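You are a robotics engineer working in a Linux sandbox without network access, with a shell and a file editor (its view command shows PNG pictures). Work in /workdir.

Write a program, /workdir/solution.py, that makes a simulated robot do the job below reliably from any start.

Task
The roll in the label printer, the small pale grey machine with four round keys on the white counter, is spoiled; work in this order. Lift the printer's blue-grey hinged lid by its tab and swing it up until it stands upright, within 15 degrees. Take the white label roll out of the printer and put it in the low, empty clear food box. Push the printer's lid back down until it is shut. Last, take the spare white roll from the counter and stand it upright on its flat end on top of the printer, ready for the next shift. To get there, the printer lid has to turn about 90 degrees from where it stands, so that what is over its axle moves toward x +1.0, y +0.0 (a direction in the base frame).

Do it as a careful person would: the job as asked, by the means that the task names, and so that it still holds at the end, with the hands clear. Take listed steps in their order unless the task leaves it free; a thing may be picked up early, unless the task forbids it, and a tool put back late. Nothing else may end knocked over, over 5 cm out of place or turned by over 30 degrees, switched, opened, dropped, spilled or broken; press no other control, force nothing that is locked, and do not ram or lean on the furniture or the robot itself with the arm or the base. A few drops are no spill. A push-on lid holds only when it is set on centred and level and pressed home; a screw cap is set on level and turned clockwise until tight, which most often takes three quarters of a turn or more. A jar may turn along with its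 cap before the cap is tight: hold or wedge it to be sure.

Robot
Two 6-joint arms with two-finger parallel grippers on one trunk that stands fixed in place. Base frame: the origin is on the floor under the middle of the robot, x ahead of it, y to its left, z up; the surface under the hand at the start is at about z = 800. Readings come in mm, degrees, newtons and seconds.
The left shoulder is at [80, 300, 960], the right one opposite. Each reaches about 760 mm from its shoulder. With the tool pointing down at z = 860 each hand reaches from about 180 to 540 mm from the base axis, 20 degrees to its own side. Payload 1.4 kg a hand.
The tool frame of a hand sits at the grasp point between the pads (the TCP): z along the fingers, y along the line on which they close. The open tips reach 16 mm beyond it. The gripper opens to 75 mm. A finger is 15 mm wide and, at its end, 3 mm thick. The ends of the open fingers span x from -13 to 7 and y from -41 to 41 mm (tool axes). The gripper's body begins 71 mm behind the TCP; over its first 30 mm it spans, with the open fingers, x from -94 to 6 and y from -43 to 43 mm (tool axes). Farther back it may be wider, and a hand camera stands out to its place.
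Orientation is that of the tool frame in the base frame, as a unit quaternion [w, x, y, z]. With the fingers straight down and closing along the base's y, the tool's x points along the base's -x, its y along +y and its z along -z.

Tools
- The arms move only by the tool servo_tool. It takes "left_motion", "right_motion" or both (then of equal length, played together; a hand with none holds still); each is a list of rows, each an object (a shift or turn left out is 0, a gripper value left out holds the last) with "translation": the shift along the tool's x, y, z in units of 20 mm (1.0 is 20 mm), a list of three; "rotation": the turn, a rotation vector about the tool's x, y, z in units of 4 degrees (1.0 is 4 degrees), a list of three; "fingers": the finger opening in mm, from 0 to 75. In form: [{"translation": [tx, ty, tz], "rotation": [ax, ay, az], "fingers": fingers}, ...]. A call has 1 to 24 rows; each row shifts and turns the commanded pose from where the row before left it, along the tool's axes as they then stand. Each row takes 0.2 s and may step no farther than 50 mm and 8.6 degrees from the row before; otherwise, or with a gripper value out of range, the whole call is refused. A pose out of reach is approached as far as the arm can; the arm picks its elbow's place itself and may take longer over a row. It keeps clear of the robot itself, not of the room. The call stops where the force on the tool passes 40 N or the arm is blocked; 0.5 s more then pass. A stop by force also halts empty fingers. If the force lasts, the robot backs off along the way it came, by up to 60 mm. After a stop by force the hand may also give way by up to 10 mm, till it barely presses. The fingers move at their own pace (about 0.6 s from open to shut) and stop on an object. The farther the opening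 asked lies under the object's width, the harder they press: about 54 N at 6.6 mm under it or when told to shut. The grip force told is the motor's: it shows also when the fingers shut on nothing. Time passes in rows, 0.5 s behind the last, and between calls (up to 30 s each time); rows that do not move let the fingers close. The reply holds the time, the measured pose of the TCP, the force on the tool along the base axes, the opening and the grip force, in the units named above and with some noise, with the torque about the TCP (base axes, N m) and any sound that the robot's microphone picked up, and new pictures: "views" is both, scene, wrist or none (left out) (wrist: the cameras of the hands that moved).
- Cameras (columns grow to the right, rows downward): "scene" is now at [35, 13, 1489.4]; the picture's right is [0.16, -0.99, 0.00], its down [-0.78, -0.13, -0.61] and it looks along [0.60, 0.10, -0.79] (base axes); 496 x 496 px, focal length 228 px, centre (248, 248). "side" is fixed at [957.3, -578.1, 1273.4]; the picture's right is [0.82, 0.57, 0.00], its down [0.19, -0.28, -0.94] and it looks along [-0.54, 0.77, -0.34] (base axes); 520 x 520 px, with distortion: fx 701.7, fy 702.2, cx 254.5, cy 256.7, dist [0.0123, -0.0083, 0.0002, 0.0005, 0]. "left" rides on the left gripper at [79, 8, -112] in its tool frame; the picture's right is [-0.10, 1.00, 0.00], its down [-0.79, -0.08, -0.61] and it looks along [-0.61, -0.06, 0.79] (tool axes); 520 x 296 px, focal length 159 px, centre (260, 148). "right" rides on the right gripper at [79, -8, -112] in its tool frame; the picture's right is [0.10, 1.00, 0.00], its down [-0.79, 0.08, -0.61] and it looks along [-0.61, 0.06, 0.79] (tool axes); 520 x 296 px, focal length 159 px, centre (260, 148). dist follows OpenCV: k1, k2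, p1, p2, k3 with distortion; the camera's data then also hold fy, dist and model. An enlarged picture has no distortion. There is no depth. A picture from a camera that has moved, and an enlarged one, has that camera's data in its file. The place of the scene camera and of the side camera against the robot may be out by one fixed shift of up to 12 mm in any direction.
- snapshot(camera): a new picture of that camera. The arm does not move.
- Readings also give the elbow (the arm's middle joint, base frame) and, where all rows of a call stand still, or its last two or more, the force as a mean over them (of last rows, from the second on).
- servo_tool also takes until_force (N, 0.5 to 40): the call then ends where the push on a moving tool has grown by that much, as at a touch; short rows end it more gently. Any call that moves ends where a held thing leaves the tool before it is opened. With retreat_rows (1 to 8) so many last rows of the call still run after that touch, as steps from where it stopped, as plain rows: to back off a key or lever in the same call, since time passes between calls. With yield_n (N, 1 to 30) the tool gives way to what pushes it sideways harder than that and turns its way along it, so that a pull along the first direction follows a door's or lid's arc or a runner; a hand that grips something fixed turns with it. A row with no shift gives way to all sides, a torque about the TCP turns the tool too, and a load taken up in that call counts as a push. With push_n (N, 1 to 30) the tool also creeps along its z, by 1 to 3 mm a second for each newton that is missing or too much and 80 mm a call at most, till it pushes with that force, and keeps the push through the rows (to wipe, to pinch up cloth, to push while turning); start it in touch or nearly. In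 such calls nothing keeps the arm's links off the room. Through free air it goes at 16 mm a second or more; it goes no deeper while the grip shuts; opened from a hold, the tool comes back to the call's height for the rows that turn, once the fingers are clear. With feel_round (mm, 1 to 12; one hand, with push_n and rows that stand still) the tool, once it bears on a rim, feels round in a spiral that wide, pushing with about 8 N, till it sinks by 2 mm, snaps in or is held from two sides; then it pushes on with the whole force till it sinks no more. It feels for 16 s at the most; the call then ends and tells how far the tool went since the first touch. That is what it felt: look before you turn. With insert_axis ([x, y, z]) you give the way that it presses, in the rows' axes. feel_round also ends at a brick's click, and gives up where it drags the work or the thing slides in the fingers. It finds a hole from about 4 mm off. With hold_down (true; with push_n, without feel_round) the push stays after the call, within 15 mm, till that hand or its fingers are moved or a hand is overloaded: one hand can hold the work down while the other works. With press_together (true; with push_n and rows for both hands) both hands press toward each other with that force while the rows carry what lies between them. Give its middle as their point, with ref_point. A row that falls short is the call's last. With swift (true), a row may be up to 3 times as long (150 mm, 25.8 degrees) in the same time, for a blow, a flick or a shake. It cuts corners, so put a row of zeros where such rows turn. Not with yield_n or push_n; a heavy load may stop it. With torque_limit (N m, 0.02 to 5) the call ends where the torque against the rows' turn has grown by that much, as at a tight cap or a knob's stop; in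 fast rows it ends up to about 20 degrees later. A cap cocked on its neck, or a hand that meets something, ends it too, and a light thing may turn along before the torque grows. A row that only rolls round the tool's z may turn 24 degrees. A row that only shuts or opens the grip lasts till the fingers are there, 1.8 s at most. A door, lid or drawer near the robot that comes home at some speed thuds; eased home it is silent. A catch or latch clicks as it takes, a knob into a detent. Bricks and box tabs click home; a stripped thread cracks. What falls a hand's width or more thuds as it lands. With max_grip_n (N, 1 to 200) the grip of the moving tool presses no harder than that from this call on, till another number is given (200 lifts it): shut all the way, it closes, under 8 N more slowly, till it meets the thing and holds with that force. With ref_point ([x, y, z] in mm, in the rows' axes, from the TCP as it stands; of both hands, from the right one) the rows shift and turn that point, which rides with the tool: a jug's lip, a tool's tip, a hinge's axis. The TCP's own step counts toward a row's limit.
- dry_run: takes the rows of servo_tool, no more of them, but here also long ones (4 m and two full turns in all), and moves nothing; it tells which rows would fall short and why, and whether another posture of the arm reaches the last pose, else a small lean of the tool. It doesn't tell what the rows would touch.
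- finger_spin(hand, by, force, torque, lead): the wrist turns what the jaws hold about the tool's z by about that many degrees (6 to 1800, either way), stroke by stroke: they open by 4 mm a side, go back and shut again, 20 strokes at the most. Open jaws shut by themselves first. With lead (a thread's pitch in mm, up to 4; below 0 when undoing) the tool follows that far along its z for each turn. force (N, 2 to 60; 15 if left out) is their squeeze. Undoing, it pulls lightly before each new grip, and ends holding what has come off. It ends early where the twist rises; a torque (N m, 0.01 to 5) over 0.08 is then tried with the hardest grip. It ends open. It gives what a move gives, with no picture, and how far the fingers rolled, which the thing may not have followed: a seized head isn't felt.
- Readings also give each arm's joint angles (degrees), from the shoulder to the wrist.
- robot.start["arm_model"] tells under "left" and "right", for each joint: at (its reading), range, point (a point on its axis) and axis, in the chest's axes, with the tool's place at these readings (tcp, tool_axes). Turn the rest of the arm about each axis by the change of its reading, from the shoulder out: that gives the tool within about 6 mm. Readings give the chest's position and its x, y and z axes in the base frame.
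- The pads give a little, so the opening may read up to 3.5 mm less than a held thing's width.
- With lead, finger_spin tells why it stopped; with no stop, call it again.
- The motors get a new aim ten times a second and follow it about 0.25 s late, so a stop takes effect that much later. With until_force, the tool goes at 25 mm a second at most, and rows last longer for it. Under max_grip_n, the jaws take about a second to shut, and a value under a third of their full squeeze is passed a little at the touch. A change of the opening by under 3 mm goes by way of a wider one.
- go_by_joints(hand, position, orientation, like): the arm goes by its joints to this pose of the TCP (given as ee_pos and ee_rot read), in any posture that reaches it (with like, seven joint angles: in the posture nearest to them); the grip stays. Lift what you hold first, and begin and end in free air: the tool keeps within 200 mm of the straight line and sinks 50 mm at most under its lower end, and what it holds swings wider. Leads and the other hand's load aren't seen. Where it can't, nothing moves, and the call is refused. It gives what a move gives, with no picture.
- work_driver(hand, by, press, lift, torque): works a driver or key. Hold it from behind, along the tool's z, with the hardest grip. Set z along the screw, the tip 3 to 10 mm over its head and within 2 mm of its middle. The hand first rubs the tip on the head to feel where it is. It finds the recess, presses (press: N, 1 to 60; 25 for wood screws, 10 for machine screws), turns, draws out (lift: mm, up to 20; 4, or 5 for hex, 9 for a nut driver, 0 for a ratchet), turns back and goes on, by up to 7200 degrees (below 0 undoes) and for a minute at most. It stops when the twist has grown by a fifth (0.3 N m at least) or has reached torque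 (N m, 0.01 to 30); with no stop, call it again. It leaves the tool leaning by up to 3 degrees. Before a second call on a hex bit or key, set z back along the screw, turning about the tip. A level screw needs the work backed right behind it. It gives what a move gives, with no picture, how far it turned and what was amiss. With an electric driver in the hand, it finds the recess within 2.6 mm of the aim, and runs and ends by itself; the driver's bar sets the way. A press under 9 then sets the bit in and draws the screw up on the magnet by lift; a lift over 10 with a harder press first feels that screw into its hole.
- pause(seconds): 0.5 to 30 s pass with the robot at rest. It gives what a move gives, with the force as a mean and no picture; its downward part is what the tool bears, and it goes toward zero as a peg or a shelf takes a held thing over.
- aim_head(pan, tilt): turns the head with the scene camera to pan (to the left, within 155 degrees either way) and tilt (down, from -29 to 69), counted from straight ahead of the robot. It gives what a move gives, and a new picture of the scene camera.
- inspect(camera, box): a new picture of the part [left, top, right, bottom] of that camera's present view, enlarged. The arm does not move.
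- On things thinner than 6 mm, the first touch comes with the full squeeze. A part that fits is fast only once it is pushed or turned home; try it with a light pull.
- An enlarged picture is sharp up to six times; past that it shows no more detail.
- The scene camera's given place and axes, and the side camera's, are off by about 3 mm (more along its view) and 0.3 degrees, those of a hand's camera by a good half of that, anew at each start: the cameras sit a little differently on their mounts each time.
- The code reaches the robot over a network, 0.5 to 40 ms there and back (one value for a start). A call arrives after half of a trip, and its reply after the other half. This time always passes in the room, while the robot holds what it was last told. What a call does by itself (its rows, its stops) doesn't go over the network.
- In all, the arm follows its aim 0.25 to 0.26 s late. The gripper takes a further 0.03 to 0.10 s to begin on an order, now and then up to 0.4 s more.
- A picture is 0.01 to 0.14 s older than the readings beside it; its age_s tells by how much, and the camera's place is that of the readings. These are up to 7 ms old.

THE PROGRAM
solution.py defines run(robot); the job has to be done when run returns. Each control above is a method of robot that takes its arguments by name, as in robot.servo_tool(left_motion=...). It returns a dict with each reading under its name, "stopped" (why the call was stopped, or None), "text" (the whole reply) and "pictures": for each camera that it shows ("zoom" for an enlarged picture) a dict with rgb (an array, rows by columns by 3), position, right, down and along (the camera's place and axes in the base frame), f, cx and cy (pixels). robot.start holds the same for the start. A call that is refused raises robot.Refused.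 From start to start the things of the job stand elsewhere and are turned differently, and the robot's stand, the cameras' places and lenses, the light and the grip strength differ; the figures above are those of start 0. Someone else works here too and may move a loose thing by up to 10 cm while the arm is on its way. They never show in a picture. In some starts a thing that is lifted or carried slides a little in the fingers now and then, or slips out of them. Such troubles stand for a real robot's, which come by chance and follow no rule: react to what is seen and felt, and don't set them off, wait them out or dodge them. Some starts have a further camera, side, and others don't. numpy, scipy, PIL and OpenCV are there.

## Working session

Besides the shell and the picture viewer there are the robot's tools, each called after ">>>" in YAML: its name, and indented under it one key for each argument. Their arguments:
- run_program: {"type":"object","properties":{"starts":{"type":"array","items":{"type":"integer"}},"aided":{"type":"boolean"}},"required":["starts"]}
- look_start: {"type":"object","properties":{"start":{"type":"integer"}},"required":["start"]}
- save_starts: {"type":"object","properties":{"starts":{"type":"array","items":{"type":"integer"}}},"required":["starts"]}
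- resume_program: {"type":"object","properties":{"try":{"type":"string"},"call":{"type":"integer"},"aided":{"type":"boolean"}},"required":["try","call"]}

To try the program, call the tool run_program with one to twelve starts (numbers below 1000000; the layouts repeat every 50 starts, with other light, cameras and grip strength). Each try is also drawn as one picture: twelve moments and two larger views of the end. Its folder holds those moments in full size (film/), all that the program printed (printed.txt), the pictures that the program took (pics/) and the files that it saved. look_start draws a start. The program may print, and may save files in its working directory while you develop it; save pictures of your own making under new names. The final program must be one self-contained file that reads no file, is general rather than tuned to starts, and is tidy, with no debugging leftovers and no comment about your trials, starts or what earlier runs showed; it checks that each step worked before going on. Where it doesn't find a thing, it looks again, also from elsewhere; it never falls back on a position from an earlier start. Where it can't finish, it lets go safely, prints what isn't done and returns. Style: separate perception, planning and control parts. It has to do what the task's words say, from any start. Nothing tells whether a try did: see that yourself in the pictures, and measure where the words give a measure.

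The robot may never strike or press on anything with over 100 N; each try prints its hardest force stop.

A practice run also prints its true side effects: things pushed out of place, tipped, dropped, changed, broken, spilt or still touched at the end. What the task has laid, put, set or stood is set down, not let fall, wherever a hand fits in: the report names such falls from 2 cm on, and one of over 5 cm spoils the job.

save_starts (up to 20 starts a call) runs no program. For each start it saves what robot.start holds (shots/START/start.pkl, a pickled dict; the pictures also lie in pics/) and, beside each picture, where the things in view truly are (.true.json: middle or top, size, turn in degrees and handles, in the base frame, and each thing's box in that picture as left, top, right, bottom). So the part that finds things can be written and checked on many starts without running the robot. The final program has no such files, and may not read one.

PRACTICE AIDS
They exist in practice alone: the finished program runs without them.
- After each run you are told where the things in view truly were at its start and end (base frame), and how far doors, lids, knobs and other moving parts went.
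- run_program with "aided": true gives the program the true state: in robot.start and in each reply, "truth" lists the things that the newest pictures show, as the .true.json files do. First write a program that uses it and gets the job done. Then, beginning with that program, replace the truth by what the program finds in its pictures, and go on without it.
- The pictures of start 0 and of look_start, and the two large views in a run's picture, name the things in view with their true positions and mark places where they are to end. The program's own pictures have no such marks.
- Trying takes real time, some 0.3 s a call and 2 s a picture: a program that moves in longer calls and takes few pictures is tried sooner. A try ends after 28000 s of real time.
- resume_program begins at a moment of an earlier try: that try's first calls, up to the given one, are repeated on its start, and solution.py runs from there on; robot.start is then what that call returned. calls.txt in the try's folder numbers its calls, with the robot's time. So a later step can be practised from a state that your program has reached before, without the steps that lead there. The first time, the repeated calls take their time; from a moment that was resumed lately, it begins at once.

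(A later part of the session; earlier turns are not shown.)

```bash
cd /workdir; cat src/50_job.py
```

```text
# ======================================================================================
# The workplace: getting about and looking
# ======================================================================================

MIDDLE = vec(510, 0, COUNTER)
TILES = [(MIDDLE + y * Y, 180) for y in (0, 320, -320)]             # centre and reach of each
PANEL_FOUND = 0.5
PANS = (0.0, 25.0, -25.0)
CALIBRATION_TURNS = ((0, 30, 0), (-30, 15, 35), (25, 45, -35))      # heading, tilt and roll of the tool
SURVEY_TURNS = ((60, 30), (0, -5), (-60, 30))


def feasible(plan):
    if plan.strain >= 1:
        raise Trouble(f"the {plan.side} arm has no room or reach for its next move")
    return plan


class Workplace:
    """The robot, and what it knows of the things."""

    def __init__(self, robot):
        self.head = Head(robot)
        self.arms = {side: Arm(robot, side) for side in SIDES}
        self.printer = self.box = self.chart = None
        self.lid = 0.0
        self.rolls = {}                     # where the "old" and the "spare" roll lie, unless they are held

    def other(self, arm):
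        return next(other for other in self.arms.values() if other is not arm)

    def nearest_first(self, *points):
        return sorted(self.arms.values(), key=lambda arm: max(np.linalg.norm(p - arm_foot(arm.side)) for p in points))

    def loose_things(self, without=None):
        rolls = [roll for name, roll in self.rolls.items() if name != without and not in_bay(self.printer, roll.p)]
        return (box_solids(self.box) if self.box else []) + [roll_solid(roll) for roll in rolls]

    def neighbours(self, without=None):
        return self.loose_things(without) + ([Clutter(self.chart, 25)] if self.chart else [])

    def around(self):
        """What is in the way, apart from the printer and the arms."""
        return ROOM + self.neighbours()

    def things(self, without=None, printer=None):
        """What is in the way, apart from the arms."""
        printer = printer or self.printer
        machine = printer_solids(printer) + lid_solids(printer, self.lid) if printer else []
        return ROOM + self.neighbours(without) + machine

    def obstacles(self, arm):
        return self.things() + arm_solids(self.other(arm).model, self.other(arm).aim)

    # ---- Getting about ----

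    def travel(self, arm, goal):
        held = arm.hold.roll if arm.hold else None
        plan = plan_transit(arm.model, arm.aim, goal, arm.width(), self.obstacles(arm), held)
        arm.trim = np.zeros(3)
        if plan.strain >= 1 and arm.aim.p[2] < PANEL_HEIGHT + 100:
            arm.move([arm.aim.shifted(50 * Z)], NEAR_STEP)
            plan = plan_transit(arm.model, arm.aim, goal, arm.width(), self.obstacles(arm), held)
        arm.move(feasible(plan).legs[1] + [goal], CARRY_STEP if held else FREE_STEP)

    def park(self, arm):
        arm.leave()
        pose = waiting_pose(arm.side, self.chart) if arm.hold else parking_pose(arm.side)
        if arm.aim.gap(pose)[0] > 40:
            self.travel(arm, pose)

    def view_from(self, arm, target, axes):
        self.travel(arm, feasible(plan_look(arm.model, target, axes, self.obstacles(arm))).legs[0][0])

    # ---- Searching, mostly with the head ----

    def fit_printer(self, guess):
        view = self.head.look(guess.carry(block_corners((-75, -115, -20), (190, 115, 110))))
        return view, fit_panel(view, guess, (8, 8, 6, 0.3, 0.3, 4))

    def search_printer(self):
        return self.fit_printer(search_panel(self.head.look(region(MIDDLE, 330)), (330, 720, -300, 300)))

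    def find_printer(self):
        """Find the printer and its lid. The panel's known height corrects the scene camera's."""
        for pan, guess in [(0.0, self.printer)] * bool(self.printer) + [(pan, None) for pan in PANS]:
            self.head.aim(pan)
            view, fit = self.fit_printer(guess) if guess else self.search_printer()
            if fit.support > PANEL_FOUND:
                self.lid = lid_angle(view, levelled(fit.pose))[0]
                rise = (PANEL_HEIGHT - fit.pose.p[2]) * Z
                self.head.correction = self.head.correction.shifted(rise)
                self.printer = levelled(fit.pose).shifted(rise)
                return
        raise Trouble("the printer is not to be seen")

    def confirm_printer(self):
        """A last look before touching it. The arm may hide the printer, but it must not show elsewhere."""
        self.head.aim(0.0)
        fit = self.fit_printer(self.printer)[1]
        if fit.support < PANEL_FOUND:
            fit = self.search_printer()[1]
        if fit.support > PANEL_FOUND and not same_place(fit.pose, self.printer, 0):
            raise Trouble("the printer is not where it was")

    def look_for(self, see, places, with_hands):
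        """The best match that see(view, centre, reach) makes in ever more views of the places."""
        def by_head(pan, centre, reach):
            self.head.aim(pan)
            return self.head.look(region(centre, reach + 35))

        def by_hand(tilt, centre, reach):
            arm = self.nearest_first(centre)[0]
            self.view_from(arm, centre + reach / 2 * Z, tool_axes(bearing(centre - arm_foot(arm.side)), tilt))
            view = arm.look(region(centre, reach + 35))
            self.park(arm)
            return view

        best = Match(None, 0.0)
        for look, angle in [(by_head, pan) for pan in PANS] + [(by_hand, 10.0)] * with_hands:
            for centre, reach in places:
                best = max([best] + see(look(angle, centre, reach), centre, reach), key=lambda match: match.score)
                if best.score > SURE:
                    break
            if best.score > LIKELY:
                return best.pose
        return None

    def in_the_open(self, eye, points, clearance):
        """Which points are clear of the printer and not hidden behind it."""
        body, plate = printer_bulk(self.printer, -5), lid_solids(self.printer, self.lid)[0]
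        rays = points[:, :, None] + np.arange(0, 240, 10) * unit(eye - points)[:, :, None]
        return ((body.distance(points.T) > clearance) & (body.distance(rays).min(-1) > -10)
                & (plate.distance(rays).min(-1) > 4))

    def see_box(self, view, centre, reach):
        return find_box(view, centre, reach, lambda boxes: self.in_the_open(view.camera.p, boxes.p + 50 * Z, 36))

    def find_box(self):
        places = ([(self.box.p, 110)] if self.box else []) + [TILES[1], TILES[0], TILES[2]]
        box = self.look_for(self.see_box, places, with_hands=not any(arm.hold for arm in self.arms.values()))
        if box is None:
            raise Trouble("the food box is not to be seen")
        self.box = on_counter(box)

    def may_be(self, name, eye, rolls):
        """Which of these poses the roll may have: borne by something, in sight, and not the other roll."""
        top = over_printer(self.printer, rolls.p, end=BAY_FRONT if self.lid > 10 else HINGE[0])
        possible = np.where(rolls.p[:, 2] > PANEL_HEIGHT, top, self.in_the_open(eye, rolls.p, 20))
        if name == "spare":
            return possible & ~over_box(self.box, rolls.p)
        near_spare = np.linalg.norm(rolls.p - self.rolls["spare"].p, axis=1)
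        return possible & (over_box(self.box, rolls.p) | (near_spare > np.where(abs(rolls.R[:, 2, 2]) > 0.9, 115, 48)))

    def find_roll(self, name, first):
        """Look for a roll at some likely places, then wherever it can have come to rest."""
        def see(view, centre, reach):
            if in_bay(self.printer, centre):
                return find_roll_in_bay(view, self.printer)
            return find_rolls(view, centre, reach, lambda rolls: self.may_be(name, view.camera.p, rolls))

        self.rolls.pop(name, None)
        inside = [(self.printer.at(CRADLE.p), 60), (self.box.p + BOX_FLOOR * Z, 70)] if name == "old" else []
        roll = self.look_for(see, first + inside + TILES + [(self.printer.at(PRINTER_MIDDLE) + 3 * Z, 130)], True)
        if roll is None:
            raise Trouble(f"the {name} roll is not to be seen")
        self.rolls[name] = roll

    def draw_chart(self):
        known = [self.printer.carry(PRINTER_CORNERS), lid_frame(self.printer, self.lid).carry(LID_CORNERS),
                 self.box.carry(BOX_CORNERS)] + [roll.carry(1.1 * ROLL_POINTS) for roll in self.rolls.values()]
        self.head.aim(0.0)
        self.chart = Chart(self.head.look(region(MIDDLE, 450)), known)

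    # ---- Looking with a hand, which tells where things are relative to that hand ----

    def sight_printer(self, arm, axes):
        """The printer as the arm finds it from a posture with nearly these tool axes."""
        self.view_from(arm, self.printer.p, axes)
        spread = [(14, 14, 10, 3, 3, 3), (7, 7, 6, 2, 2, 2), (5, 5, 4, 1, 1, 1)][min(len(arm.model.sightings), 2)]
        fit = fit_panel(arm.look(self.printer.carry(block_corners((-85, -115, 0), (85, 115, 0)))), self.printer, spread)
        if fit.support < PANEL_FOUND or fit.pose.gap(self.printer)[0] > 3.5 * spread[0]:
            raise Trouble(f"the {arm.side} hand doesn't see the printer where it was")
        in_tool = arm.pose().inverse() * fit.pose
        arm.learn(in_tool, self.printer, fit.covariance)
        return levelled(arm.pose() * in_tool)

    def calibrate(self, arm):
        arm.model.sightings.clear()
        heading, sign = bearing(self.printer.p - arm_foot(arm.side)), SIDES[arm.side]
        for turned, tilt, roll in CALIBRATION_TURNS:
            self.sight_printer(arm, tool_axes(heading + sign * turned, tilt, sign * roll))
        self.park(arm)

    def sight_roll(self, arm, roll):
        """The roll as the arm finds it, or None."""
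        match = fit_roll(arm.look(region(foot_of(roll), 70)), roll, (6, 6, 2, 0, 0, 3))
        return match.pose if match.score > EXPECTED else None

    def cords_around(self, roll):
        """Points of dark things around a standing roll. A hand looks from three sides if the head sees any."""
        tangle = Tangle(roll, roll_solid(roll), printer_bulk(self.printer, 4)._replace(rounding=3))
        space, arm = region(foot_of(roll), 90, 90), self.nearest_first(roll.p)[0]
        self.head.aim(0.0)
        tangle.carve(self.head.look(space))
        if len(tangle.spots(votes=1, within=28)) > 5:
            for turned, tilt in SURVEY_TURNS:
                self.view_from(arm, roll.p, tool_axes(bearing(roll.p - arm_foot(arm.side)) + turned, tilt))
                tangle.carve(arm.look(space))
            self.park(arm)
        return tangle.spots(votes=2)

    def sight_box(self, arm):
        """The best match of the box that the arm makes past the roll that it holds."""
        view = self.look_past_roll(arm, region(self.box.p, 150))
        return max([fit_box(view, self.box)] + self.see_box(view, self.box.p, 110), key=lambda match: match.score)

    def look_past_roll(self, arm, points=np.zeros((0, 3))):
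        """See how the held roll lies in the fingers. Returns a view of some points with that roll masked."""
        view = arm.look(np.concatenate([points, (arm.pose() * arm.hold.roll).carry(1.9 * ROLL_POINTS)]))
        match = fit_held_roll(view, arm.pose(), arm.hold.roll)
        if match.score > KNOWN:
            arm.hold = arm.hold._replace(roll=match.pose)
        view.hide((arm.pose() * arm.hold.roll).carry(1.15 * ROLL_POINTS))
        return view


# ======================================================================================
# The job
# ======================================================================================

TAB_GRIP, DRAG_GRIP, ROLL_GRIP = 12.0, 45.0, 40.0       # newtons
STAYS_UP, SHUT = 84.0, 2.5                              # angles of the lid
EASY, FAIR, HARD = 0.55, 0.7, 0.85                      # strains of plans
NEAR_HOME, IN_PLACE = 25.0, 45.0                        # how far the printer may be from where it stood

Pick = namedtuple("Pick", "arm planner plan hold opening")


class Job(Workplace):
    def __init__(self, robot):
        super().__init__(robot)
        self.home = None                    # where the printer stood, if it had to be drawn near
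        self.last_place = None              # where the roll in work last rested
        self.daring = FAIR                  # the strain up to which that roll is taken straight to its spot

    def plans(self, planner, *more):
        """The arm with the cheaper plan for the printer, and that plan."""
        plan = cheapest(planner(arm.model, self.printer, *more) for arm in self.arms.values())
        return self.arms[plan.side], plan

    def attempt(self, action):
        try:
            action()
        except Trouble as trouble:
            print(f"Looking again: {trouble}.")
        self.stand_back()

    def achieve(self, action, done, tries=4):
        """Act and then look, until it is done."""
        for _ in range(tries):
            self.attempt(action)
            if done():
                return
        raise Trouble("several tries have failed")

    def stand_back(self):
        """Let go safely and park both arms."""
        for arm in sorted(self.arms.values(), key=lambda arm: not (arm.hold or arm.way_out)):
            try:
                self.free(arm)
            except Trouble as trouble:
                print(f"Backing off: {trouble}.")
                self.free(arm)

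    def free(self, arm):
        if arm.hold and arm.holds(arm.hold.width):
            arm.leave()
            self.put_aside(arm)
        arm.hold = None
        if arm.opening == 0:
            arm.relax()
            arm.set_fingers(OPEN)
        self.park(arm)
        arm.set_fingers(OPEN)

    def let_go(self):
        """The last resort: lower a held roll until it touches something, open the hand and raise it."""
        for arm in self.arms.values():
            if arm.hold:
                height = foot_of(arm.aim * arm.hold.roll)[2] - COUNTER
                arm.follow([arm.aim.shifted(-height * Z)], FINE_STEP, until_force=8)
            if arm.opening == 0:
                arm.set_fingers(OPEN)
            if arm.aim.p[2] < PANEL_HEIGHT + 100:
                arm.follow([arm.aim.shifted(100 * Z)], NEAR_STEP)

    def prepare(self):
        """Survey the counter and calibrate the arms."""
        def calibrate():
            for arm in self.arms.values():
                self.calibrate(arm)

        def is_calibrated():
            landmark = self.printer
            self.find_printer()
            return landmark.gap(self.printer)[0] < 3 and all(
                len(arm.model.sightings) == len(CALIBRATION_TURNS) for arm in self.arms.values())

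        for arm in self.arms.values():
            arm.move([arm.aim.shifted(110 * Z)])
        self.stand_back()
        self.find_printer()
        self.find_box()
        self.find_roll("spare", [TILES[2]])
        self.draw_chart()
        self.achieve(calibrate, is_calibrated)

    # ---- The printer's place ----

    def bay_strain(self):
        around = self.around() + printer_solids(self.printer) + lid_solids(self.printer, UPRIGHT)
        cradle = self.printer * CRADLE
        return min(plan_pick(END_GRIP, arm.model, cradle, around)[0].strain for arm in self.arms.values())

    def draw_printer_near(self):
        """Slide the printer a little where neither arm reaches into its bay."""
        def draw():
            self.drag_printer(slid(self.printer, *self.plans(plan_slide, self.neighbours())[1].values[:3]))

        for enough in np.linspace(EASY, HARD, 3):
            if self.bay_strain() < enough:
                return
            self.home = self.home or self.printer
            self.attempt(draw)
            self.find_printer()

    def put_printer_back(self):
        def is_home():
            self.find_printer()
            return self.displacement() < IN_PLACE

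        try:
            if self.home and self.displacement() > NEAR_HOME:
                self.achieve(lambda: self.drag_printer(self.home), is_home, tries=3)
        except Trouble:
            print(f"The printer stays {self.displacement():.0f} mm from where it stood.")
        if self.lid > SHUT:
            self.shut_lid()

    def displacement(self):
        return np.linalg.norm(self.printer.at(PRINTER_MIDDLE) - self.home.at(PRINTER_MIDDLE))

    def drag_printer(self, goal):
        arm, plan = self.plans(plan_drag, goal, self.around())
        printer = self.sight_printer(arm, plan.legs[1][0].R)
        approach, drag = feasible(plan_drag(arm.model, printer, goal, self.around())).legs
        self.pinch_tab(arm, approach + drag[:1], DRAG_GRIP)
        arm.haul(drag[1:])
        arm.relax()
        self.printer = goal.shifted((arm.aim.p - drag[-1].p) * vec(1, 1, 0))
        self.release_tab(arm)

    # ---- The lid ----

    def pinch_tab(self, arm, way, force):
        self.travel(arm, way[0])
        self.confirm_printer()
        arm.enter(way)
        arm.grip(force, 2 * TAB_HALF_WIDTH)
        arm.way_out = []

    def release_tab(self, arm):
        arm.way_out = [arm.aim.shifted(50 * unit(Z - 0.6 * arm.aim.R[:, 2]))]
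        arm.set_fingers(OPEN)
        arm.leave()

    def open_lid(self):
        def stands():
            self.find_printer()
            return self.lid >= STAYS_UP

        self.achieve(lambda: self.lift_lid() if self.lid < 45 else self.swing_lid(UPRIGHT + 2), stands)

    def lift_lid(self):
        """Swing the lid up by its tab. Where that arm's reach ends early, the other takes over."""
        arm, plan = self.plans(plan_lift, self.around())
        helper, helper_sees = self.other(arm), None
        if plan.values[3] < UPRIGHT - 3:
            relay = self.plan_relay(helper, self.printer, plan)
            if relay.strain < HARD:
                helper_sees = self.sight_printer(helper, relay.legs[1][0].R)
                self.park(helper)
        plan = feasible(plan_lift(arm.model, self.sight_printer(arm, plan.legs[1][0].R), self.around()))
        relay = helper_sees and self.plan_relay(helper, helper_sees, plan)
        approach, swing = plan.legs
        self.pinch_tab(arm, approach + swing[:1], TAB_GRIP)
        arm.trim = np.zeros(3)
        arm.move(swing[1:], NEAR_STEP)
        arm.settle()
        self.lid = plan.values[3] - 2
        if relay and relay.strain < 1:
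            self.enter_cage(helper, relay)
            self.release_tab(arm)
            self.park(arm)
            self.swing_cage(helper, relay, UPRIGHT)
        else:
            self.release_tab(arm)

    def plan_relay(self, helper, printer, lift):
        lifter = arm_solids(self.other(helper).model, lift.legs[1][-1])
        return plan_cage(helper.model, printer, lift.values[3] - 2, UPRIGHT, self.around(), lifter)

    def enter_cage(self, arm, plan):
        arm.set_fingers(plan.values[0])
        self.travel(arm, plan.legs[0][0])
        self.confirm_printer()
        arm.settle()
        arm.enter(plan.legs[0])

    def swing_cage(self, arm, plan, goal):
        arm.move(plan.legs[1][1:], NEAR_STEP)
        arm.settle(tries=1)
        arm.way_out, self.lid = plan.legs[2][-2::-1], goal
        arm.leave()

    def swing_lid(self, goal):
        arm, plan = self.plans(plan_cage, self.lid, goal, self.around())
        printer = self.sight_printer(arm, plan.legs[1][0].R)
        plan = feasible(plan_cage(arm.model, printer, self.lid, goal, self.around()))
        self.enter_cage(arm, plan)
        self.swing_cage(arm, plan, goal)

    def shut_lid(self):
        def shut():
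            if self.lid > 15:
                self.swing_lid(5.0)
            self.press_lid()

        def is_shut():
            self.find_printer()
            return self.lid <= SHUT

        self.achieve(shut, is_shut)

    def press_lid(self):
        arm = self.nearest_first(self.printer.at(HINGE))[0]
        way = feasible(plan_press(arm.model, self.printer, self.around())).legs[0]
        self.park(self.other(arm))
        arm.set_fingers(1.0)
        self.travel(arm, way[0])
        self.confirm_printer()
        arm.enter(way + [way[-1].shifted(-(PRESS_GAP + 10) * Z)], touch=True)
        arm.leave()

    # ---- The rolls ----

    def planners_for(self, roll, spot):
        """The ways in which a roll may be taken, as functions that plan them."""
        if in_bay(self.printer, roll.p):
            grips = [END_GRIP] if same_place(roll, self.printer * CRADLE, 2) else [NARROW_GRIP, SKEWED_GRIP]
            return [partial(plan_pick, grip) for grip in grips]
        if not is_upright(roll):
            return [partial(plan_pick, END_GRIP)] * (not spot.upright) + [partial(plan_pick, SIDE_GRIP)]
        cords = [] if over_printer(self.printer, roll.p) else self.cords_around(roll)
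        return [partial(plan_disentangle, cords) if len(cords) else partial(plan_pick, SIDE_GRIP)]

    def choose_pick(self, name, planners, spot):
        """The easiest way to take a roll to a spot."""
        roll, picks = self.rolls[name], []
        for arm in self.nearest_first(roll.p, spot.frame.p):
            for planner in planners:
                picks.append(Pick(arm, planner, *planner(arm.model, roll, self.things(name), spot)))
                if picks[-1].plan.strain < EASY and picks[-1].plan.cost < 2:
                    return picks[-1]
        return min(picks, key=lambda pick: pick.plan.cost)

    def free_spot(self, sides, roll):
        things = self.loose_things() + printer_solids(self.printer)
        return spot_on_counter(self.chart, things, sides, roll.p, is_upright(roll))

    def carry_roll(self, name, spot, put):
        """Take a roll to a spot, or else to a place on the counter from where the next try can."""
        roll = self.rolls[name]
        planners = self.planners_for(roll, spot)
        pick = self.choose_pick(name, planners, spot)
        if pick.plan.strain >= self.daring:
            self.draw_chart()
            aside = self.free_spot(SIDES, roll)
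            easier = self.choose_pick(name, planners + [partial(plan_pick, END_GRIP)] * (not is_upright(roll)), aside)
            if easier.plan.strain < pick.plan.strain:
                pick, spot, put = easier, aside, self.put_aside
        self.daring = max(EASY, self.daring - 0.15)
        feasible(pick.plan)
        if in_bay(self.printer, roll.p):
            way, hold = self.approach_bay(name, pick, spot)
        else:
            way, hold = self.approach_roll(name, pick)
        arm = pick.arm
        arm.set_fingers(pick.opening)
        arm.enter(way)
        arm.grip(ROLL_GRIP, hold.width)
        arm.hold, self.last_place = squared(hold), foot_of(self.rolls.pop(name))
        arm.leave()
        put(arm)

    def approach_bay(self, name, pick, spot):
        """Bring the hand over the roll in the printer. Returns the way down and the hold."""
        printer = self.sight_printer(pick.arm, pick.plan.legs[0][-1].R)
        roll = printer * self.printer.inverse() * self.rolls[name]
        plan, hold, _ = pick.planner(pick.arm.model, roll, self.things(name, printer), spot, pick.plan.values)
        self.travel(pick.arm, feasible(plan).legs[0][0])
        self.confirm_printer()
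        return plan.legs[0], hold

    def approach_roll(self, name, pick):
        """Bring the hand over a loose roll and see that it is still there. Returns the way down and the hold."""
        roll, way = self.rolls[name], pick.plan.legs[0]
        self.travel(pick.arm, way[0])
        seen = self.sight_roll(pick.arm, roll)
        if seen is None:
            self.park(pick.arm)
            self.find_roll(name, [(foot_of(roll), 110)])
            if not same_place(self.rolls[name], roll, 2):
                raise Trouble(f"the {name} roll is not where it was")
            self.travel(pick.arm, way[0])
        return [pose.shifted(((seen or roll).p - roll.p) * vec(1, 1, 0)) for pose in way], pick.hold

    def way_down(self, arm, spot):
        if not arm.holds(arm.hold.width):
            raise Trouble("the roll has slipped out")
        return feasible(plan_place(arm.model, spot, arm.hold, self.things())).legs[1]

    def set_down(self, arm, spot):
        way = self.way_down(arm, spot)
        self.travel(arm, way[0])
        self.last_place = foot_of(way[-1] * arm.hold.roll)
        arm.enter(way[:-1] + [way[-1].shifted(-3 * Z)], touch=True)
        arm.set_fingers(arm.hold.width + 14)
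        arm.hold = None
        arm.leave()

    def put_aside(self, arm):
        """Set the held roll on the counter, if possible where both arms reach it."""
        shared, own = (self.free_spot(sides, arm.aim * arm.hold.roll) for sides in (SIDES, [arm.side]))
        self.set_down(arm, shared if plan_place(arm.model, shared, arm.hold, self.things()).strain < 1 else own)
        self.daring = 1.0

    def put_in_box(self, arm, upright):
        """Look at the box from above it. Where the hand isn't sure of it, the head looks too."""
        for _ in range(4):
            expected = self.box
            self.travel(arm, self.way_down(arm, spot_in_box(expected, upright))[0])
            seen = self.sight_box(arm)
            is_near = seen.score > KNOWN and seen.pose.gap(expected)[0] < 18
            if seen.score > LIKELY and is_near or seen.score > SURE:
                self.box, is_there = on_counter(seen.pose), is_near
            else:
                self.park(arm)
                self.find_box()
                is_there = same_place(self.box, expected, 0)
            if is_there:
                self.box = on_counter(seen.pose) if is_near else self.box
                return self.set_down(arm, spot_in_box(self.box, upright))
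        raise Trouble("the box does not stay in its place")

    def put_on_lid(self, arm):
        self.travel(arm, self.way_down(arm, spot_on_lid(self.printer))[0])
        self.look_past_roll(arm)
        self.confirm_printer()
        self.set_down(arm, spot_on_lid(self.printer))

    def find_again(self, name):
        self.find_printer()
        self.find_box()
        self.find_roll(name, [(self.last_place, 70)])
        self.last_place = foot_of(self.rolls[name])
        return self.rolls[name]

    def discard_old_roll(self):
        def carry():
            upright = is_upright(self.rolls["old"])
            self.carry_roll("old", spot_in_box(self.box, upright), lambda arm: self.put_in_box(arm, upright))

        def is_in_box():
            roll = self.find_again("old")
            return over_box(self.box, roll.p)

        self.find_box()
        self.rolls["old"] = self.printer * CRADLE
        self.last_place = foot_of(self.rolls["old"])
        self.achieve(carry, is_in_box, tries=8)

    def stand_spare_roll(self):
        def carry():
            self.carry_roll("spare", spot_on_lid(self.printer), self.put_on_lid)

        def stands_on_lid():
            roll = self.find_again("spare")
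            return is_upright(roll) and over_printer(self.printer, roll.p, start=BAY_START + 10)

        self.last_place, self.daring = foot_of(self.rolls["spare"]), HARD
        self.find_again("spare")
        self.achieve(carry, stands_on_lid, tries=8)


def run(robot):
    job = Job(robot)
    steps = [("finding the things", job.prepare), ("bringing the bay within reach", job.draw_printer_near),
             ("opening the lid", job.open_lid), ("putting the old roll in the box", job.discard_old_roll),
             ("shutting the lid", job.shut_lid), ("leaving the printer in its place", job.put_printer_back),
             ("standing the spare roll on the printer", job.stand_spare_roll)]
    for k, (_, step) in enumerate(steps):
        try:
            step()
        except (Trouble, robot.Refused) as trouble:
            print(f"Stopped: {trouble}. Not done: {'; '.join(name for name, _ in steps[k:])}.")
            job.let_go()
            return
    print("Done.")
```

```bash
cd /workdir; cat src/30_plan.py src/40_ctl.py
```

```text
# ======================================================================================
# Planning
# ======================================================================================

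# ---- What is in the way ----

class Solid(namedtuple("Solid", "frame low high comfort rounding drum", defaults=(0.0, False))):
    """A block, or a drum about z, and the distance that the hand likes to keep from it."""

    def distance(self, points):
        """Signed distances of points, given as rows of x, y and z."""
        back = np.swapaxes(self.frame.R, -1, -2).astype(np.float32)
        x, y, z = np.moveaxis(back @ (points - self.frame.p[..., None].astype(np.float32)), -2, 0)
        local = (np.sqrt(x * x + y * y), 0.0, z) if self.drum else (x, y, z)
        a, b, c = (np.maximum(float(lo) - v, v - float(hi)) for v, lo, hi in zip(local, self.low, self.high))
        outside = np.sqrt(np.maximum(a, 0) ** 2 + np.maximum(b, 0) ** 2 + np.maximum(c, 0) ** 2)
        return outside + np.minimum(np.maximum(np.maximum(a, b), c), 0) - self.rounding


class Clutter(namedtuple("Clutter", "chart comfort")):
    """Unknown things on the counter. They may be flat, so they deter the hand but never bar it."""

    def distance(self, points):
        x, y, z = np.moveaxis(points, -2, 0)
        gap = np.maximum(self.chart.to_clutter(x, y), z - COUNTER - CLUTTER_HEIGHT)
        return np.maximum(gap, 0) + 0.45 * self.comfort


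ROOM = [Solid(WORLD, (-1000, -2000, 0), (2000, 2000, COUNTER), 10),
        Solid(WORLD, (-200, -420, 0), (150, 420, 950), 30),         # the robot's shoulders
        Solid(WORLD, (-200, -80, 0), (120, 80, 1700), 30)]          # and its neck


def printer_solids(printer):
    """The keys, the front block with its outlet, and the bay's walls and shelves, which the fingertips may graze."""
    back, side, foot = HINGE[0], HALF_WIDTH, COUNTER - PANEL_HEIGHT - 30
    blocks = [((KEY_X - 11, -68, -20), (KEY_X + 11, 68, KEY_TOP), 12),
              ((FRONT, -side, foot), (BAY_FRONT, side, 0), 6),
              ((OUTLET_FRONT, -45, foot), (FRONT, 45, -25), 8),
              ((BAY_BACK, -side, foot), (back, side, 0), 6),
              ((BAY_START, BAY_SIDE, foot), (back, side, 0), 6),
              ((BAY_START, -side, foot), (back, -BAY_SIDE, 0), 6),
              ((BAY_START, SHELF_EDGE, foot), (back, side, SHELF_TOP - 2), 3),
              ((BAY_START, -side, foot), (back, -SHELF_EDGE, SHELF_TOP - 2), 3),
              ((BAY_START, -side, foot), (back, side, BAY_FLOOR), 3)]
    return [Solid(printer, *block) for block in blocks]


def printer_bulk(printer, top):
    return Solid(printer, (FRONT, -HALF_WIDTH, -100), (HINGE[0], HALF_WIDTH, top), 0)


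def lid_solids(printer, angle, comfort=10):
    """The lid's plate and its tab."""
    lid = lid_frame(printer, angle)
    return [Solid(lid, (-LID_LENGTH, -HALF_WIDTH, LID_UNDER), (0, HALF_WIDTH, LID_TOP), comfort),
            Solid(lid, (TAB_X - TAB_HALF_THICK, -TAB_HALF_WIDTH, 0),
                  (TAB_X + TAB_HALF_THICK, TAB_HALF_WIDTH, TAB_TOP), comfort)]


def box_solids(box, comfort=7):
    """The four leaning walls."""
    walls = []
    for heading in (0, 90, 180, 270):
        across, along = (0, 1) if heading % 180 == 0 else (1, 0)
        lean = math.degrees(math.atan2(BOX_MOUTH[across] - BOX_FOOT[across], BOX_MOUTH[2]))
        frame = box * standing(0, 0, 0, heading) * Pose(BOX_FOOT[across] * X, about(Y, lean))
        walls.append(Solid(frame, (0, -BOX_RIM[along], -20), (5, BOX_RIM[along], BOX_RIM[2] + 1), comfort))
    return walls


def roll_solid(roll, comfort=10):
    return Solid(roll, (-99, -99, -ROLL_LENGTH / 2), (ROLL_RADIUS, 99, ROLL_LENGTH / 2), comfort, drum=True)


def arm_solids(model, tool):
    """The other arm, with its tool at a pose."""
    joints = skeleton(model.side, model.joints(tool)[0])[0] + model.errors[6:9]
    solids = [Solid(tool, (-96, -55, -90), (7, 55, -50), 25), Solid(tool, (-60, -42, -50), (7, 42, -10), 25),
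              Solid(tool, (-44, 0, -190), (-44, 0, -90), 25, 32), Solid(tool, (0, 0, -128), (87, 0, -128), 25, 20)]
    for start, end in zip(joints[1:], joints[2:]):
        link = Pose(start, Rotation.align_vectors(end - start, Z)[0].as_matrix())
        solids.append(Solid(link, (0, 0, 0), (0, 0, np.linalg.norm(end - start)), 30, 50))
    return solids


# ---- The shape of the hand and of what it holds ----

def finger_points():
    """Points on the finger at the +y side when shut: the edges of both faces, and the inner face."""
    corners = np.array(FINGER_OUTLINE[-2:] + FINGER_OUTLINE[:-4], float)
    points = [(x, 0, z) for z in range(-50, 10, 10) for x in range(-4, z - 10, -14)]
    for gap, share in ((6, 0), (11, 1)):
        for a, b in zip(corners, corners[1:]):
            steps = np.linspace(0, 1, math.ceil(np.linalg.norm(b - a) / gap), endpoint=False)
            points += [(x, share * thick, z) for x, z, thick in a + steps[:, None] * (b - a)]
    return np.array(points)


FINGER_POINTS = finger_points()
HAND_BALLS = np.array(
    [(x, y, -78, 16) for x in (-84, -58, -32, -6) for y in (-32, -11, 11, 32)]
    + [(-44, 0, z, 32) for z in (-105, -135, -165)] + [(x, 0, -131, 10) for x in (5, 30, 55)]
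    + [(87, y, -123, 17) for y in (-8, 8)], float)
ROLL_POINTS = np.array([(ROLL_RADIUS * math.cos(a), ROLL_RADIUS * math.sin(a), z * ROLL_LENGTH / 2)
                        for a in np.radians(np.arange(0, 360, 22.5)) for z in (-1, 0, 1)])

# A stretch of motion: tool poses (samples by steps), the fingers' opening, what to keep clear of,
# and the frame of a held roll in the tool.
Leg = namedtuple("Leg", "poses opening solids held", defaults=(None,))
Plan = namedtuple("Plan", "side values legs strain cost")


def lack(room, comfort):
    """0 where there is comfortable room, 1 where there is none, and more beyond that."""
    return np.maximum(0, 1 - room / comfort)


def reach_strain(model, leg):
    return lack(model.freedom(leg.poses), 8)


def contact_strain(model, leg):
    poses = leg.poses
    if not leg.solids:
        return np.zeros(poses.p.shape[:-1])
    fingers = FINGER_POINTS + np.reshape(leg.opening, (-1, 1, 1, 1)) / 2 * Y
    elbow, wrist, hand = np.moveaxis(skeleton(model.side, model.joints(poses)[0])[0][..., 1:, :], -2, 0)
    links = np.stack([hand, wrist, 0.75 * wrist + 0.25 * elbow, 0.5 * (wrist + elbow)], -2) + model.errors[6:9]
    parts = [(poses.carry(fingers), 0), (poses.carry(fingers * vec(1, -1, 1)), 0),
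             (poses.carry(HAND_BALLS[:, :3]), HAND_BALLS[:, 3]), (links, vec(55, 45, 40, 40))]
    if leg.held is not None:
        parts.append(((poses * leg.held).carry(ROLL_POINTS), 0))
    points = np.swapaxes(np.concatenate([p for p, _ in parts], -2), -1, -2).astype(np.float32, order="C")
    radii = np.concatenate([np.broadcast_to(r, p.shape[-2]) for p, r in parts]).astype(np.float32)
    return np.max([lack((solid.distance(points) - radii).min(-1), solid.comfort) for solid in leg.solids], 0)


def search(model, propose, bounds, guess=None):
    """The values within bounds for which the proposed motion strains least.

    propose(*values) takes columns of samples and returns legs, further strains and a penalty.
    A plan can be carried out if its strain is under 1.
    """
    random, (low, high) = np.random.default_rng(0), np.array(bounds, float).T
    everything = (reach_strain, contact_strain)

    def rate(samples, checks):
        legs, strains, penalty = propose(*samples.T[..., None])
        strains = list(strains) + [check(model, leg) for leg in legs for check in checks]
        worst = np.array([s.max(-1) for s in strains])
        cost = (worst ** 2 + 5 * np.maximum(worst - 0.85, 0)).sum(0) + 0.5 * sum((s ** 2).mean(-1) for s in strains)
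        return cost + penalty[:, 0], worst.max(0), legs

    def fittest(samples, count, checks):
        costs = np.concatenate([rate(part, checks)[0] for part in np.array_split(samples, len(samples) // 300 + 1)])
        return samples[np.argsort(costs)[:count]]

    best = np.array([low if guess is None else guess], float)
    if guess is None or rate(best, everything)[0][0] > 0.1:
        reachable = fittest(random.uniform(low, high, (1000 * len(low), len(low))), 70 * len(low), (reach_strain,))
        best = fittest(np.concatenate([best, reachable]), 40, everything)
        for keep in np.geomspace(30, 5, len(low) + 2).astype(int):
            first, second, third = best[random.integers(len(best), size=(3, 150))]
            noise = random.normal(size=first.shape) * (high - low) * 0.15 ** random.uniform(1, 2.6, (150, 1))
            children = np.clip(first + random.uniform(0, 0.7, (150, 1)) * (second - third) + noise, low, high)
            best = fittest(np.concatenate([best, children]), keep, everything)
    cost, strain, legs = rate(best[:1], everything)
    return Plan(model.side, best[0], [unstack(leg.poses.pick(0)) for leg in legs], strain[0], cost[0])


def cheapest(plans):
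    return min(plans, key=lambda plan: plan.cost)


def holding(point, axes, in_tool=np.zeros(3)):
    """Tool poses with these axes that bring a point of the tool to a place."""
    place = point - apply(axes, in_tool)
    return Pose(place, np.broadcast_to(axes, place.shape + (3,)))


def drawn_back(pose, shift, shares=(1.0, 0.6, 0.3, 0.12, 0.0)):
    """A straight line that ends at the pose."""
    return holding(pose.p + shift * np.array(shares)[:, None], pose.R)


# ---- Getting about ----

def parking_pose(side):
    """Beside the counter's working area, out of the scene camera's way."""
    return Pose(vec(240, 450 * SIDES[side], 1010), tool_axes(40.0 * SIDES[side], 10.0))


def waiting_pose(side, chart):
    """Out of the scene camera's way too, but over the counter, for a hand that holds something."""
    return Pose(vec(chart.edge + 80, 410 * SIDES[side], 950), tool_axes(18.0 * SIDES[side], 32.0))


def plan_transit(model, start, goal, opening, around, held=None):
    """A path by the joints, bowed as much as it takes. The second leg has the poses in between."""
    first, last = model.joints(stack([start, goal]))[0]
    shares = np.linspace(0, 1, 6 + int(max(abs(last - first).max() / 7, start.gap(goal)[0] / 30)))[1:-1]
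    wary = [solid._replace(comfort=max(solid.comfort, 22)) for solid in around]

    def propose(bulge, *detour):
        hump = np.sin(math.pi * shares) ** bulge
        path = model.pose(first + (last - first) * shares[:, None] + hump[..., None] * np.stack(detour, -1))
        sagged = path.shifted(-min(25, start.gap(goal)[0] / 8) * hump[..., None] * Z)
        return [Leg(sagged, opening, wary, held), Leg(path, opening, [])], [], sum((d / 110) ** 2 for d in detour)

    return search(model, propose, [(0.5, 1.5), (-20, 20), (-40, 15)] + [(-35, 35)] * 4, guess=(1, 0, 0, 0, 0, 0, 0))


def plan_look(model, target, axes, around):
    """A pose with nearly these axes from which the hand camera looks down on a target."""
    wary = [solid._replace(comfort=45) for solid in around]

    def propose(x, y, z, *twist):
        pose = holding(target, turn(np.stack(twist, -1)) @ axes, points_of(x, y, z))
        steepness = unit(pose.at(HAND_CAMERA) - target)[..., 2]
        penalty = ((x - 10) / 70) ** 2 + (y / 60) ** 2 + ((z - 115) / 120) ** 2 + sum((t / 90) ** 2 for t in twist)
        return [Leg(pose, OPEN, wary)], [lack(steepness - 0.3, 0.4)], penalty

    return search(model, propose, [(-20, 45), (-50, 50), (70, 220)] + [(-50, 50)] * 3)


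# ---- The lid ----

TAB_PINCH, TAB_IN_TOOL = vec(TAB_X - 1, 0, 15), vec(2, 0, 7.5)
PRESS_GAP = 5.0


def plan_lift(model, printer, around):
    """Pinch the tab by its ends and let it pivot between the pads. Legs: approach, swing."""
    shares = np.linspace(0, 1, 9)

    def propose(first_tilt, middle_tilt, last_tilt, angle):
        angles = angle * shares
        tilts = (1 - shares) ** 2 * first_tilt + 2 * shares * (1 - shares) * middle_tilt + shares ** 2 * last_tilt
        swing = holding(lid_frame(printer, angles).at(TAB_PINCH), printer.R @ tool_axes(0.0, tilts), TAB_IN_TOOL)
        first = swing.pick((slice(None), [0]))
        approach = drawn_back(first, -45 * first.R[..., 2], (1.0, 0.5, 0.2))
        fixed = around + printer_solids(printer)
        legs = [Leg(approach, OPEN, fixed + lid_solids(printer, 0.0, 5)),
                Leg(swing, 2 * TAB_HALF_WIDTH, fixed + lid_solids(printer, angles, 1.5)[:1])]
        return legs, [], (UPRIGHT - angle) / 40 + ((first_tilt - 30) / 80) ** 2 + ((last_tilt - first_tilt) / 120) ** 2

    return search(model, propose, [(5, 58), (5, 70), (5, 80), (30, UPRIGHT)])


def droop(in_lid, opening):
    """How many degrees the lid sinks until it lies on the lower finger."""
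    finger = FINGER_POINTS + opening[..., None, None] / 2 * Y
    x, y, z = np.moveaxis(in_lid.carry(np.concatenate([finger, finger * vec(1, -1, 1)], -2)), -1, 0)
    under = (z < 0) & (x > -LID_LENGTH) & (abs(y) < HALF_WIDTH)
    return np.where(under, np.degrees(np.arctan2(LID_UNDER - z, -x)), 30).min(-1)


def plan_cage(model, printer, start, goal, around, at_start=()):
    """Take the lid's edge loosely between the fingers and swing it toward an angle.
    Legs: approach, swing, and the retreat in reverse. The first value is the fingers' opening."""
    shares, toward = np.linspace(0, 1, 7), -SIDES[model.side]

    def propose(opening, angle, radius, across, offset, *axes):
        angles = start + (angle - start) * shares
        lid = lid_frame(printer, angles)
        R = tool_axes(*(a + (b - a) * shares for a, b in zip(axes[:3], axes[3:])))
        swing = holding(lid.at(points_of(-radius, across, offset)), R)
        in_lid = lid.inverse() * swing
        tips = [in_lid.at(points_of(0, sign * opening / 2, 11)) for sign in (1, -1)]
        inset = np.minimum(*(np.minimum(HALF_WIDTH - abs(t[..., 1]), LID_LENGTH + t[..., 0]) for t in tips))
        heights = [tip[..., 2] for tip in tips]
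        straddle = np.minimum(np.maximum(*heights), -np.minimum(*heights))
        outward = -apply(lid.R, unit(in_lid.R[..., 2] * vec(1, 1, 0)))
        ways = [drawn_back(swing.pick((slice(None), [k])), 55 * outward[:, [k]], (1.0, 0.6, 0.3, 0.0)) for k in (0, -1)]
        fixed = around + printer_solids(printer)
        legs = [Leg(ways[0], opening, fixed + lid_solids(printer, start, 9) + list(at_start)),
                Leg(swing, opening, fixed + lid_solids(printer, angles, 5)),
                Leg(ways[1], opening, fixed + lid_solids(printer, angle, 5))]
        miss = angle - droop(in_lid.pick((slice(None), [-1])), opening) - goal
        penalty = abs(miss) / (10 if goal > start else 30) + (opening / 90) ** 2 + (1 - radius / LID_LENGTH) ** 2
        return legs, [lack(inset - 4, 9), lack(straddle, 4)], penalty

    axes = [sorted((-25 * toward, 100 * toward)), (5, 100), (-115, 115)]
    return search(model, propose, [(24, 50), (goal, min(goal + 40, 104)), (55, 104), (-80, 80), (-12, 10)] + 2 * axes)


def plan_press(model, printer, around):
    """The shut fingertips come down on the lid beside its tab. The leg ends just above it."""
    def propose(x, y, heading, tilt):
        point = lid_frame(printer, 0.0).at(points_of(x, y, LID_TOP + PRESS_GAP))
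        pose = holding(point, tool_axes(heading, tilt), vec(6.5, 0, 14))
        solids = around + printer_solids(printer) + lid_solids(printer, 0.0, 12)[1:]
        penalty = ((x + 96) / 40) ** 2 + ((abs(y) - 52) / 50) ** 2 + ((tilt - 25) / 90) ** 2
        return [Leg(drawn_back(pose, 50 * Z), 0.0, solids)], [], penalty

    return search(model, propose, [(-100, -70), (-72, 72), (-90, 90), (10, 62)])


# ======================================================================================
# Control
# ======================================================================================

ROW_SHIFT, ROW_TURN, ROWS_PER_CALL = 20.0, 4.0, 24
FREE_STEP, CARRY_STEP, NEAR_STEP, FINE_STEP = 30.0, 18.0, 8.0, 4.0
MOST_LEAD = vec(4, 4, 4, 15, 6, 4)
HEAD_TILT = 52.0


def spread_out(start, waypoints, step):
    """Poses along straight lines through the waypoints, no farther apart than a step."""
    poses = []
    for end in waypoints:
        distance, angle = start.gap(end)
        count = max(1, math.ceil(max(distance / step, angle / min(7.0, 1.0 + step / 4))))
        poses += [start.toward(end, k / count) for k in range(1, count + 1)]
        start = end
    return poses


class Head:
    """The scene camera."""

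    def __init__(self, robot):
        self.robot, self.correction, self.picture, self.pan = robot, WORLD, None, None

    def aim(self, pan):
        if pan != self.pan:
            self.pan, self.picture = pan, self.robot.aim_head(pan=pan, tilt=HEAD_TILT)["pictures"]["scene"]

    def look(self, points):
        """An enlarged picture of these points."""
        box = View(self.picture, self.correction).box_around(points)
        return View(self.robot.inspect(camera="scene", box=box)["pictures"]["zoom"], self.correction)


class Arm:
    """Moves one arm through world poses and keeps its latest readings."""

    def __init__(self, robot, side):
        self.robot, self.side, self.model = robot, side, ArmModel(side)
        self.reply = robot.start
        self.first_reading = self.reading()
        self.command = self.reading()       # the servo's own aim, in the readings' frame
        self.aim = self.pose()              # where the tool should be, in the world
        self.trim = np.zeros(3)             # lead of the command that makes up for friction
        self.opening = OPEN
        self.hold = None                    # how it holds a roll
        self.way_out = []                   # poses that lead back to free air

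    def value(self, name):
        return self.reply[f"{self.side}_{name}"]

    def reading(self):
        w, x, y, z = self.value("ee_rot")
        return Pose(vec(*self.value("ee_pos")), Rotation.from_quat([x, y, z, w]).as_matrix())

    def pose(self):
        return self.model.to_world(self.reading())

    def width(self):
        return self.value("grip_width")

    def holds(self, width):
        return -4.5 < self.width() - width < 2.5

    def _send(self, commands, fingers=None, **options):
        """Run commanded poses, one a row. Returns why the arm stopped, if it did."""
        for first in range(0, len(commands), ROWS_PER_CALL):
            rows = []
            for command in commands[first:first + ROWS_PER_CALL]:
                step = self.command.inverse() * command
                rows.append({"translation": (step.p / ROW_SHIFT).tolist(),
                             "rotation": (rotvec_of(step.R) / ROW_TURN).tolist()})
                if fingers is not None:
                    rows[-1]["fingers"] = float(fingers)
                self.command = command
            self.reply = self.robot.servo_tool(**{f"{self.side}_motion": rows}, **options)
            if self.reply["stopped"] or "out of reach" in self.reply["text"]:
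                self.command, self.aim, self.trim = self.reading(), self.pose(), np.zeros(3)
                return self.reply["stopped"] or "out of reach"
        return None

    def follow(self, waypoints, step=FREE_STEP, **options):
        """Move through world poses. Returns why the arm stopped early, if it did."""
        targets = [within_reach(self.side, self.model.to_reading(pose).shifted(self.trim)) for pose in waypoints]
        self.aim = waypoints[-1]
        return self._send(spread_out(self.command, targets, step), **options)

    def move(self, waypoints, step=FREE_STEP, **options):
        """Move through world poses where nothing should be in the way."""
        stopped = self.follow(waypoints, step, **options)
        if stopped:
            raise Trouble(f"the {self.side} arm was stopped: {stopped}")

    def settle(self, tolerance=1.8, tries=2):
        """Lead the command until the soft joints have brought the tool to its aim."""
        for _ in range(tries):
            miss = self.aim.p - self.pose().p
            if np.linalg.norm(miss) < tolerance:
                break
            self.trim = np.clip(self.trim + miss, -10, 10)
            self.move([self.aim, self.aim], FINE_STEP)

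    def enter(self, way, touch=False):
        """Follow a way into a tight place, correcting as it goes, but not once it is in touch."""
        for k, pose in enumerate(way[1:], 1):
            self.way_out = way[:k][::-1]
            self.move([pose], NEAR_STEP)
            if k < len(way) - 1 or not touch:
                self.settle(tries=2 if k == len(way) - 2 else 1)

    def leave(self):
        way, self.way_out, self.trim = self.way_out, self.way_out[-1:], np.zeros(3)
        if way:
            self.move(way, NEAR_STEP)
        self.way_out = []

    def haul(self, waypoints):
        """Take a load through poses, then lead each joint by as much as it lags, up to a limit."""
        self.move(waypoints, FINE_STEP)
        goal, lead = self.model.joints(self.aim)[0], np.zeros(6)
        for _ in range(4):
            if self.pose().gap(waypoints[-1])[0] < 5:
                break
            lead = np.clip(lead + 0.8 * (goal - inverse(self.side, self.reading())[0]), -MOST_LEAD, MOST_LEAD)
            led = within_reach(self.side, forward(self.side, goal + lead))
            if self._send(spread_out(self.command, [led], FINE_STEP)):
                break

    def relax(self):
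        """Stop pushing against whatever the hand touches."""
        self.trim = np.zeros(3)
        self.move([self.pose()], FINE_STEP)

    def set_fingers(self, opening, rows=4, **options):
        if opening != self.opening:
            self.opening = opening
            self._send([self.command] * rows, opening, **options)

    def grip(self, force, width):
        """Shut the fingers with a limited force on something of a known width."""
        self.set_fingers(0.0, 7, max_grip_n=force)
        if not self.holds(width):
            raise Trouble(f"the {self.side} hand closed to {self.width():.0f} mm instead of {width:.0f} mm")

    def learn(self, in_tool, in_world, covariance):
        self.model.learn(self.reading(), in_tool, in_world, covariance)
        self.aim = self.model.to_world(self.command.shifted(-self.trim))

    def look(self, points):
        """An enlarged picture of these points by the hand camera, with the hand masked."""
        self._send([self.command] * 2)
        tool = self.pose()
        box = View(self.robot.start["pictures"][self.side], tool * self.first_reading.inverse()).box_around(points)
        view = View(self.robot.inspect(camera=self.side, box=box)["pictures"]["zoom"], tool * self.reading().inverse())
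        for solid in hand_solids(self.width()):
            view.hide(tool.carry(solid))
        return view
```

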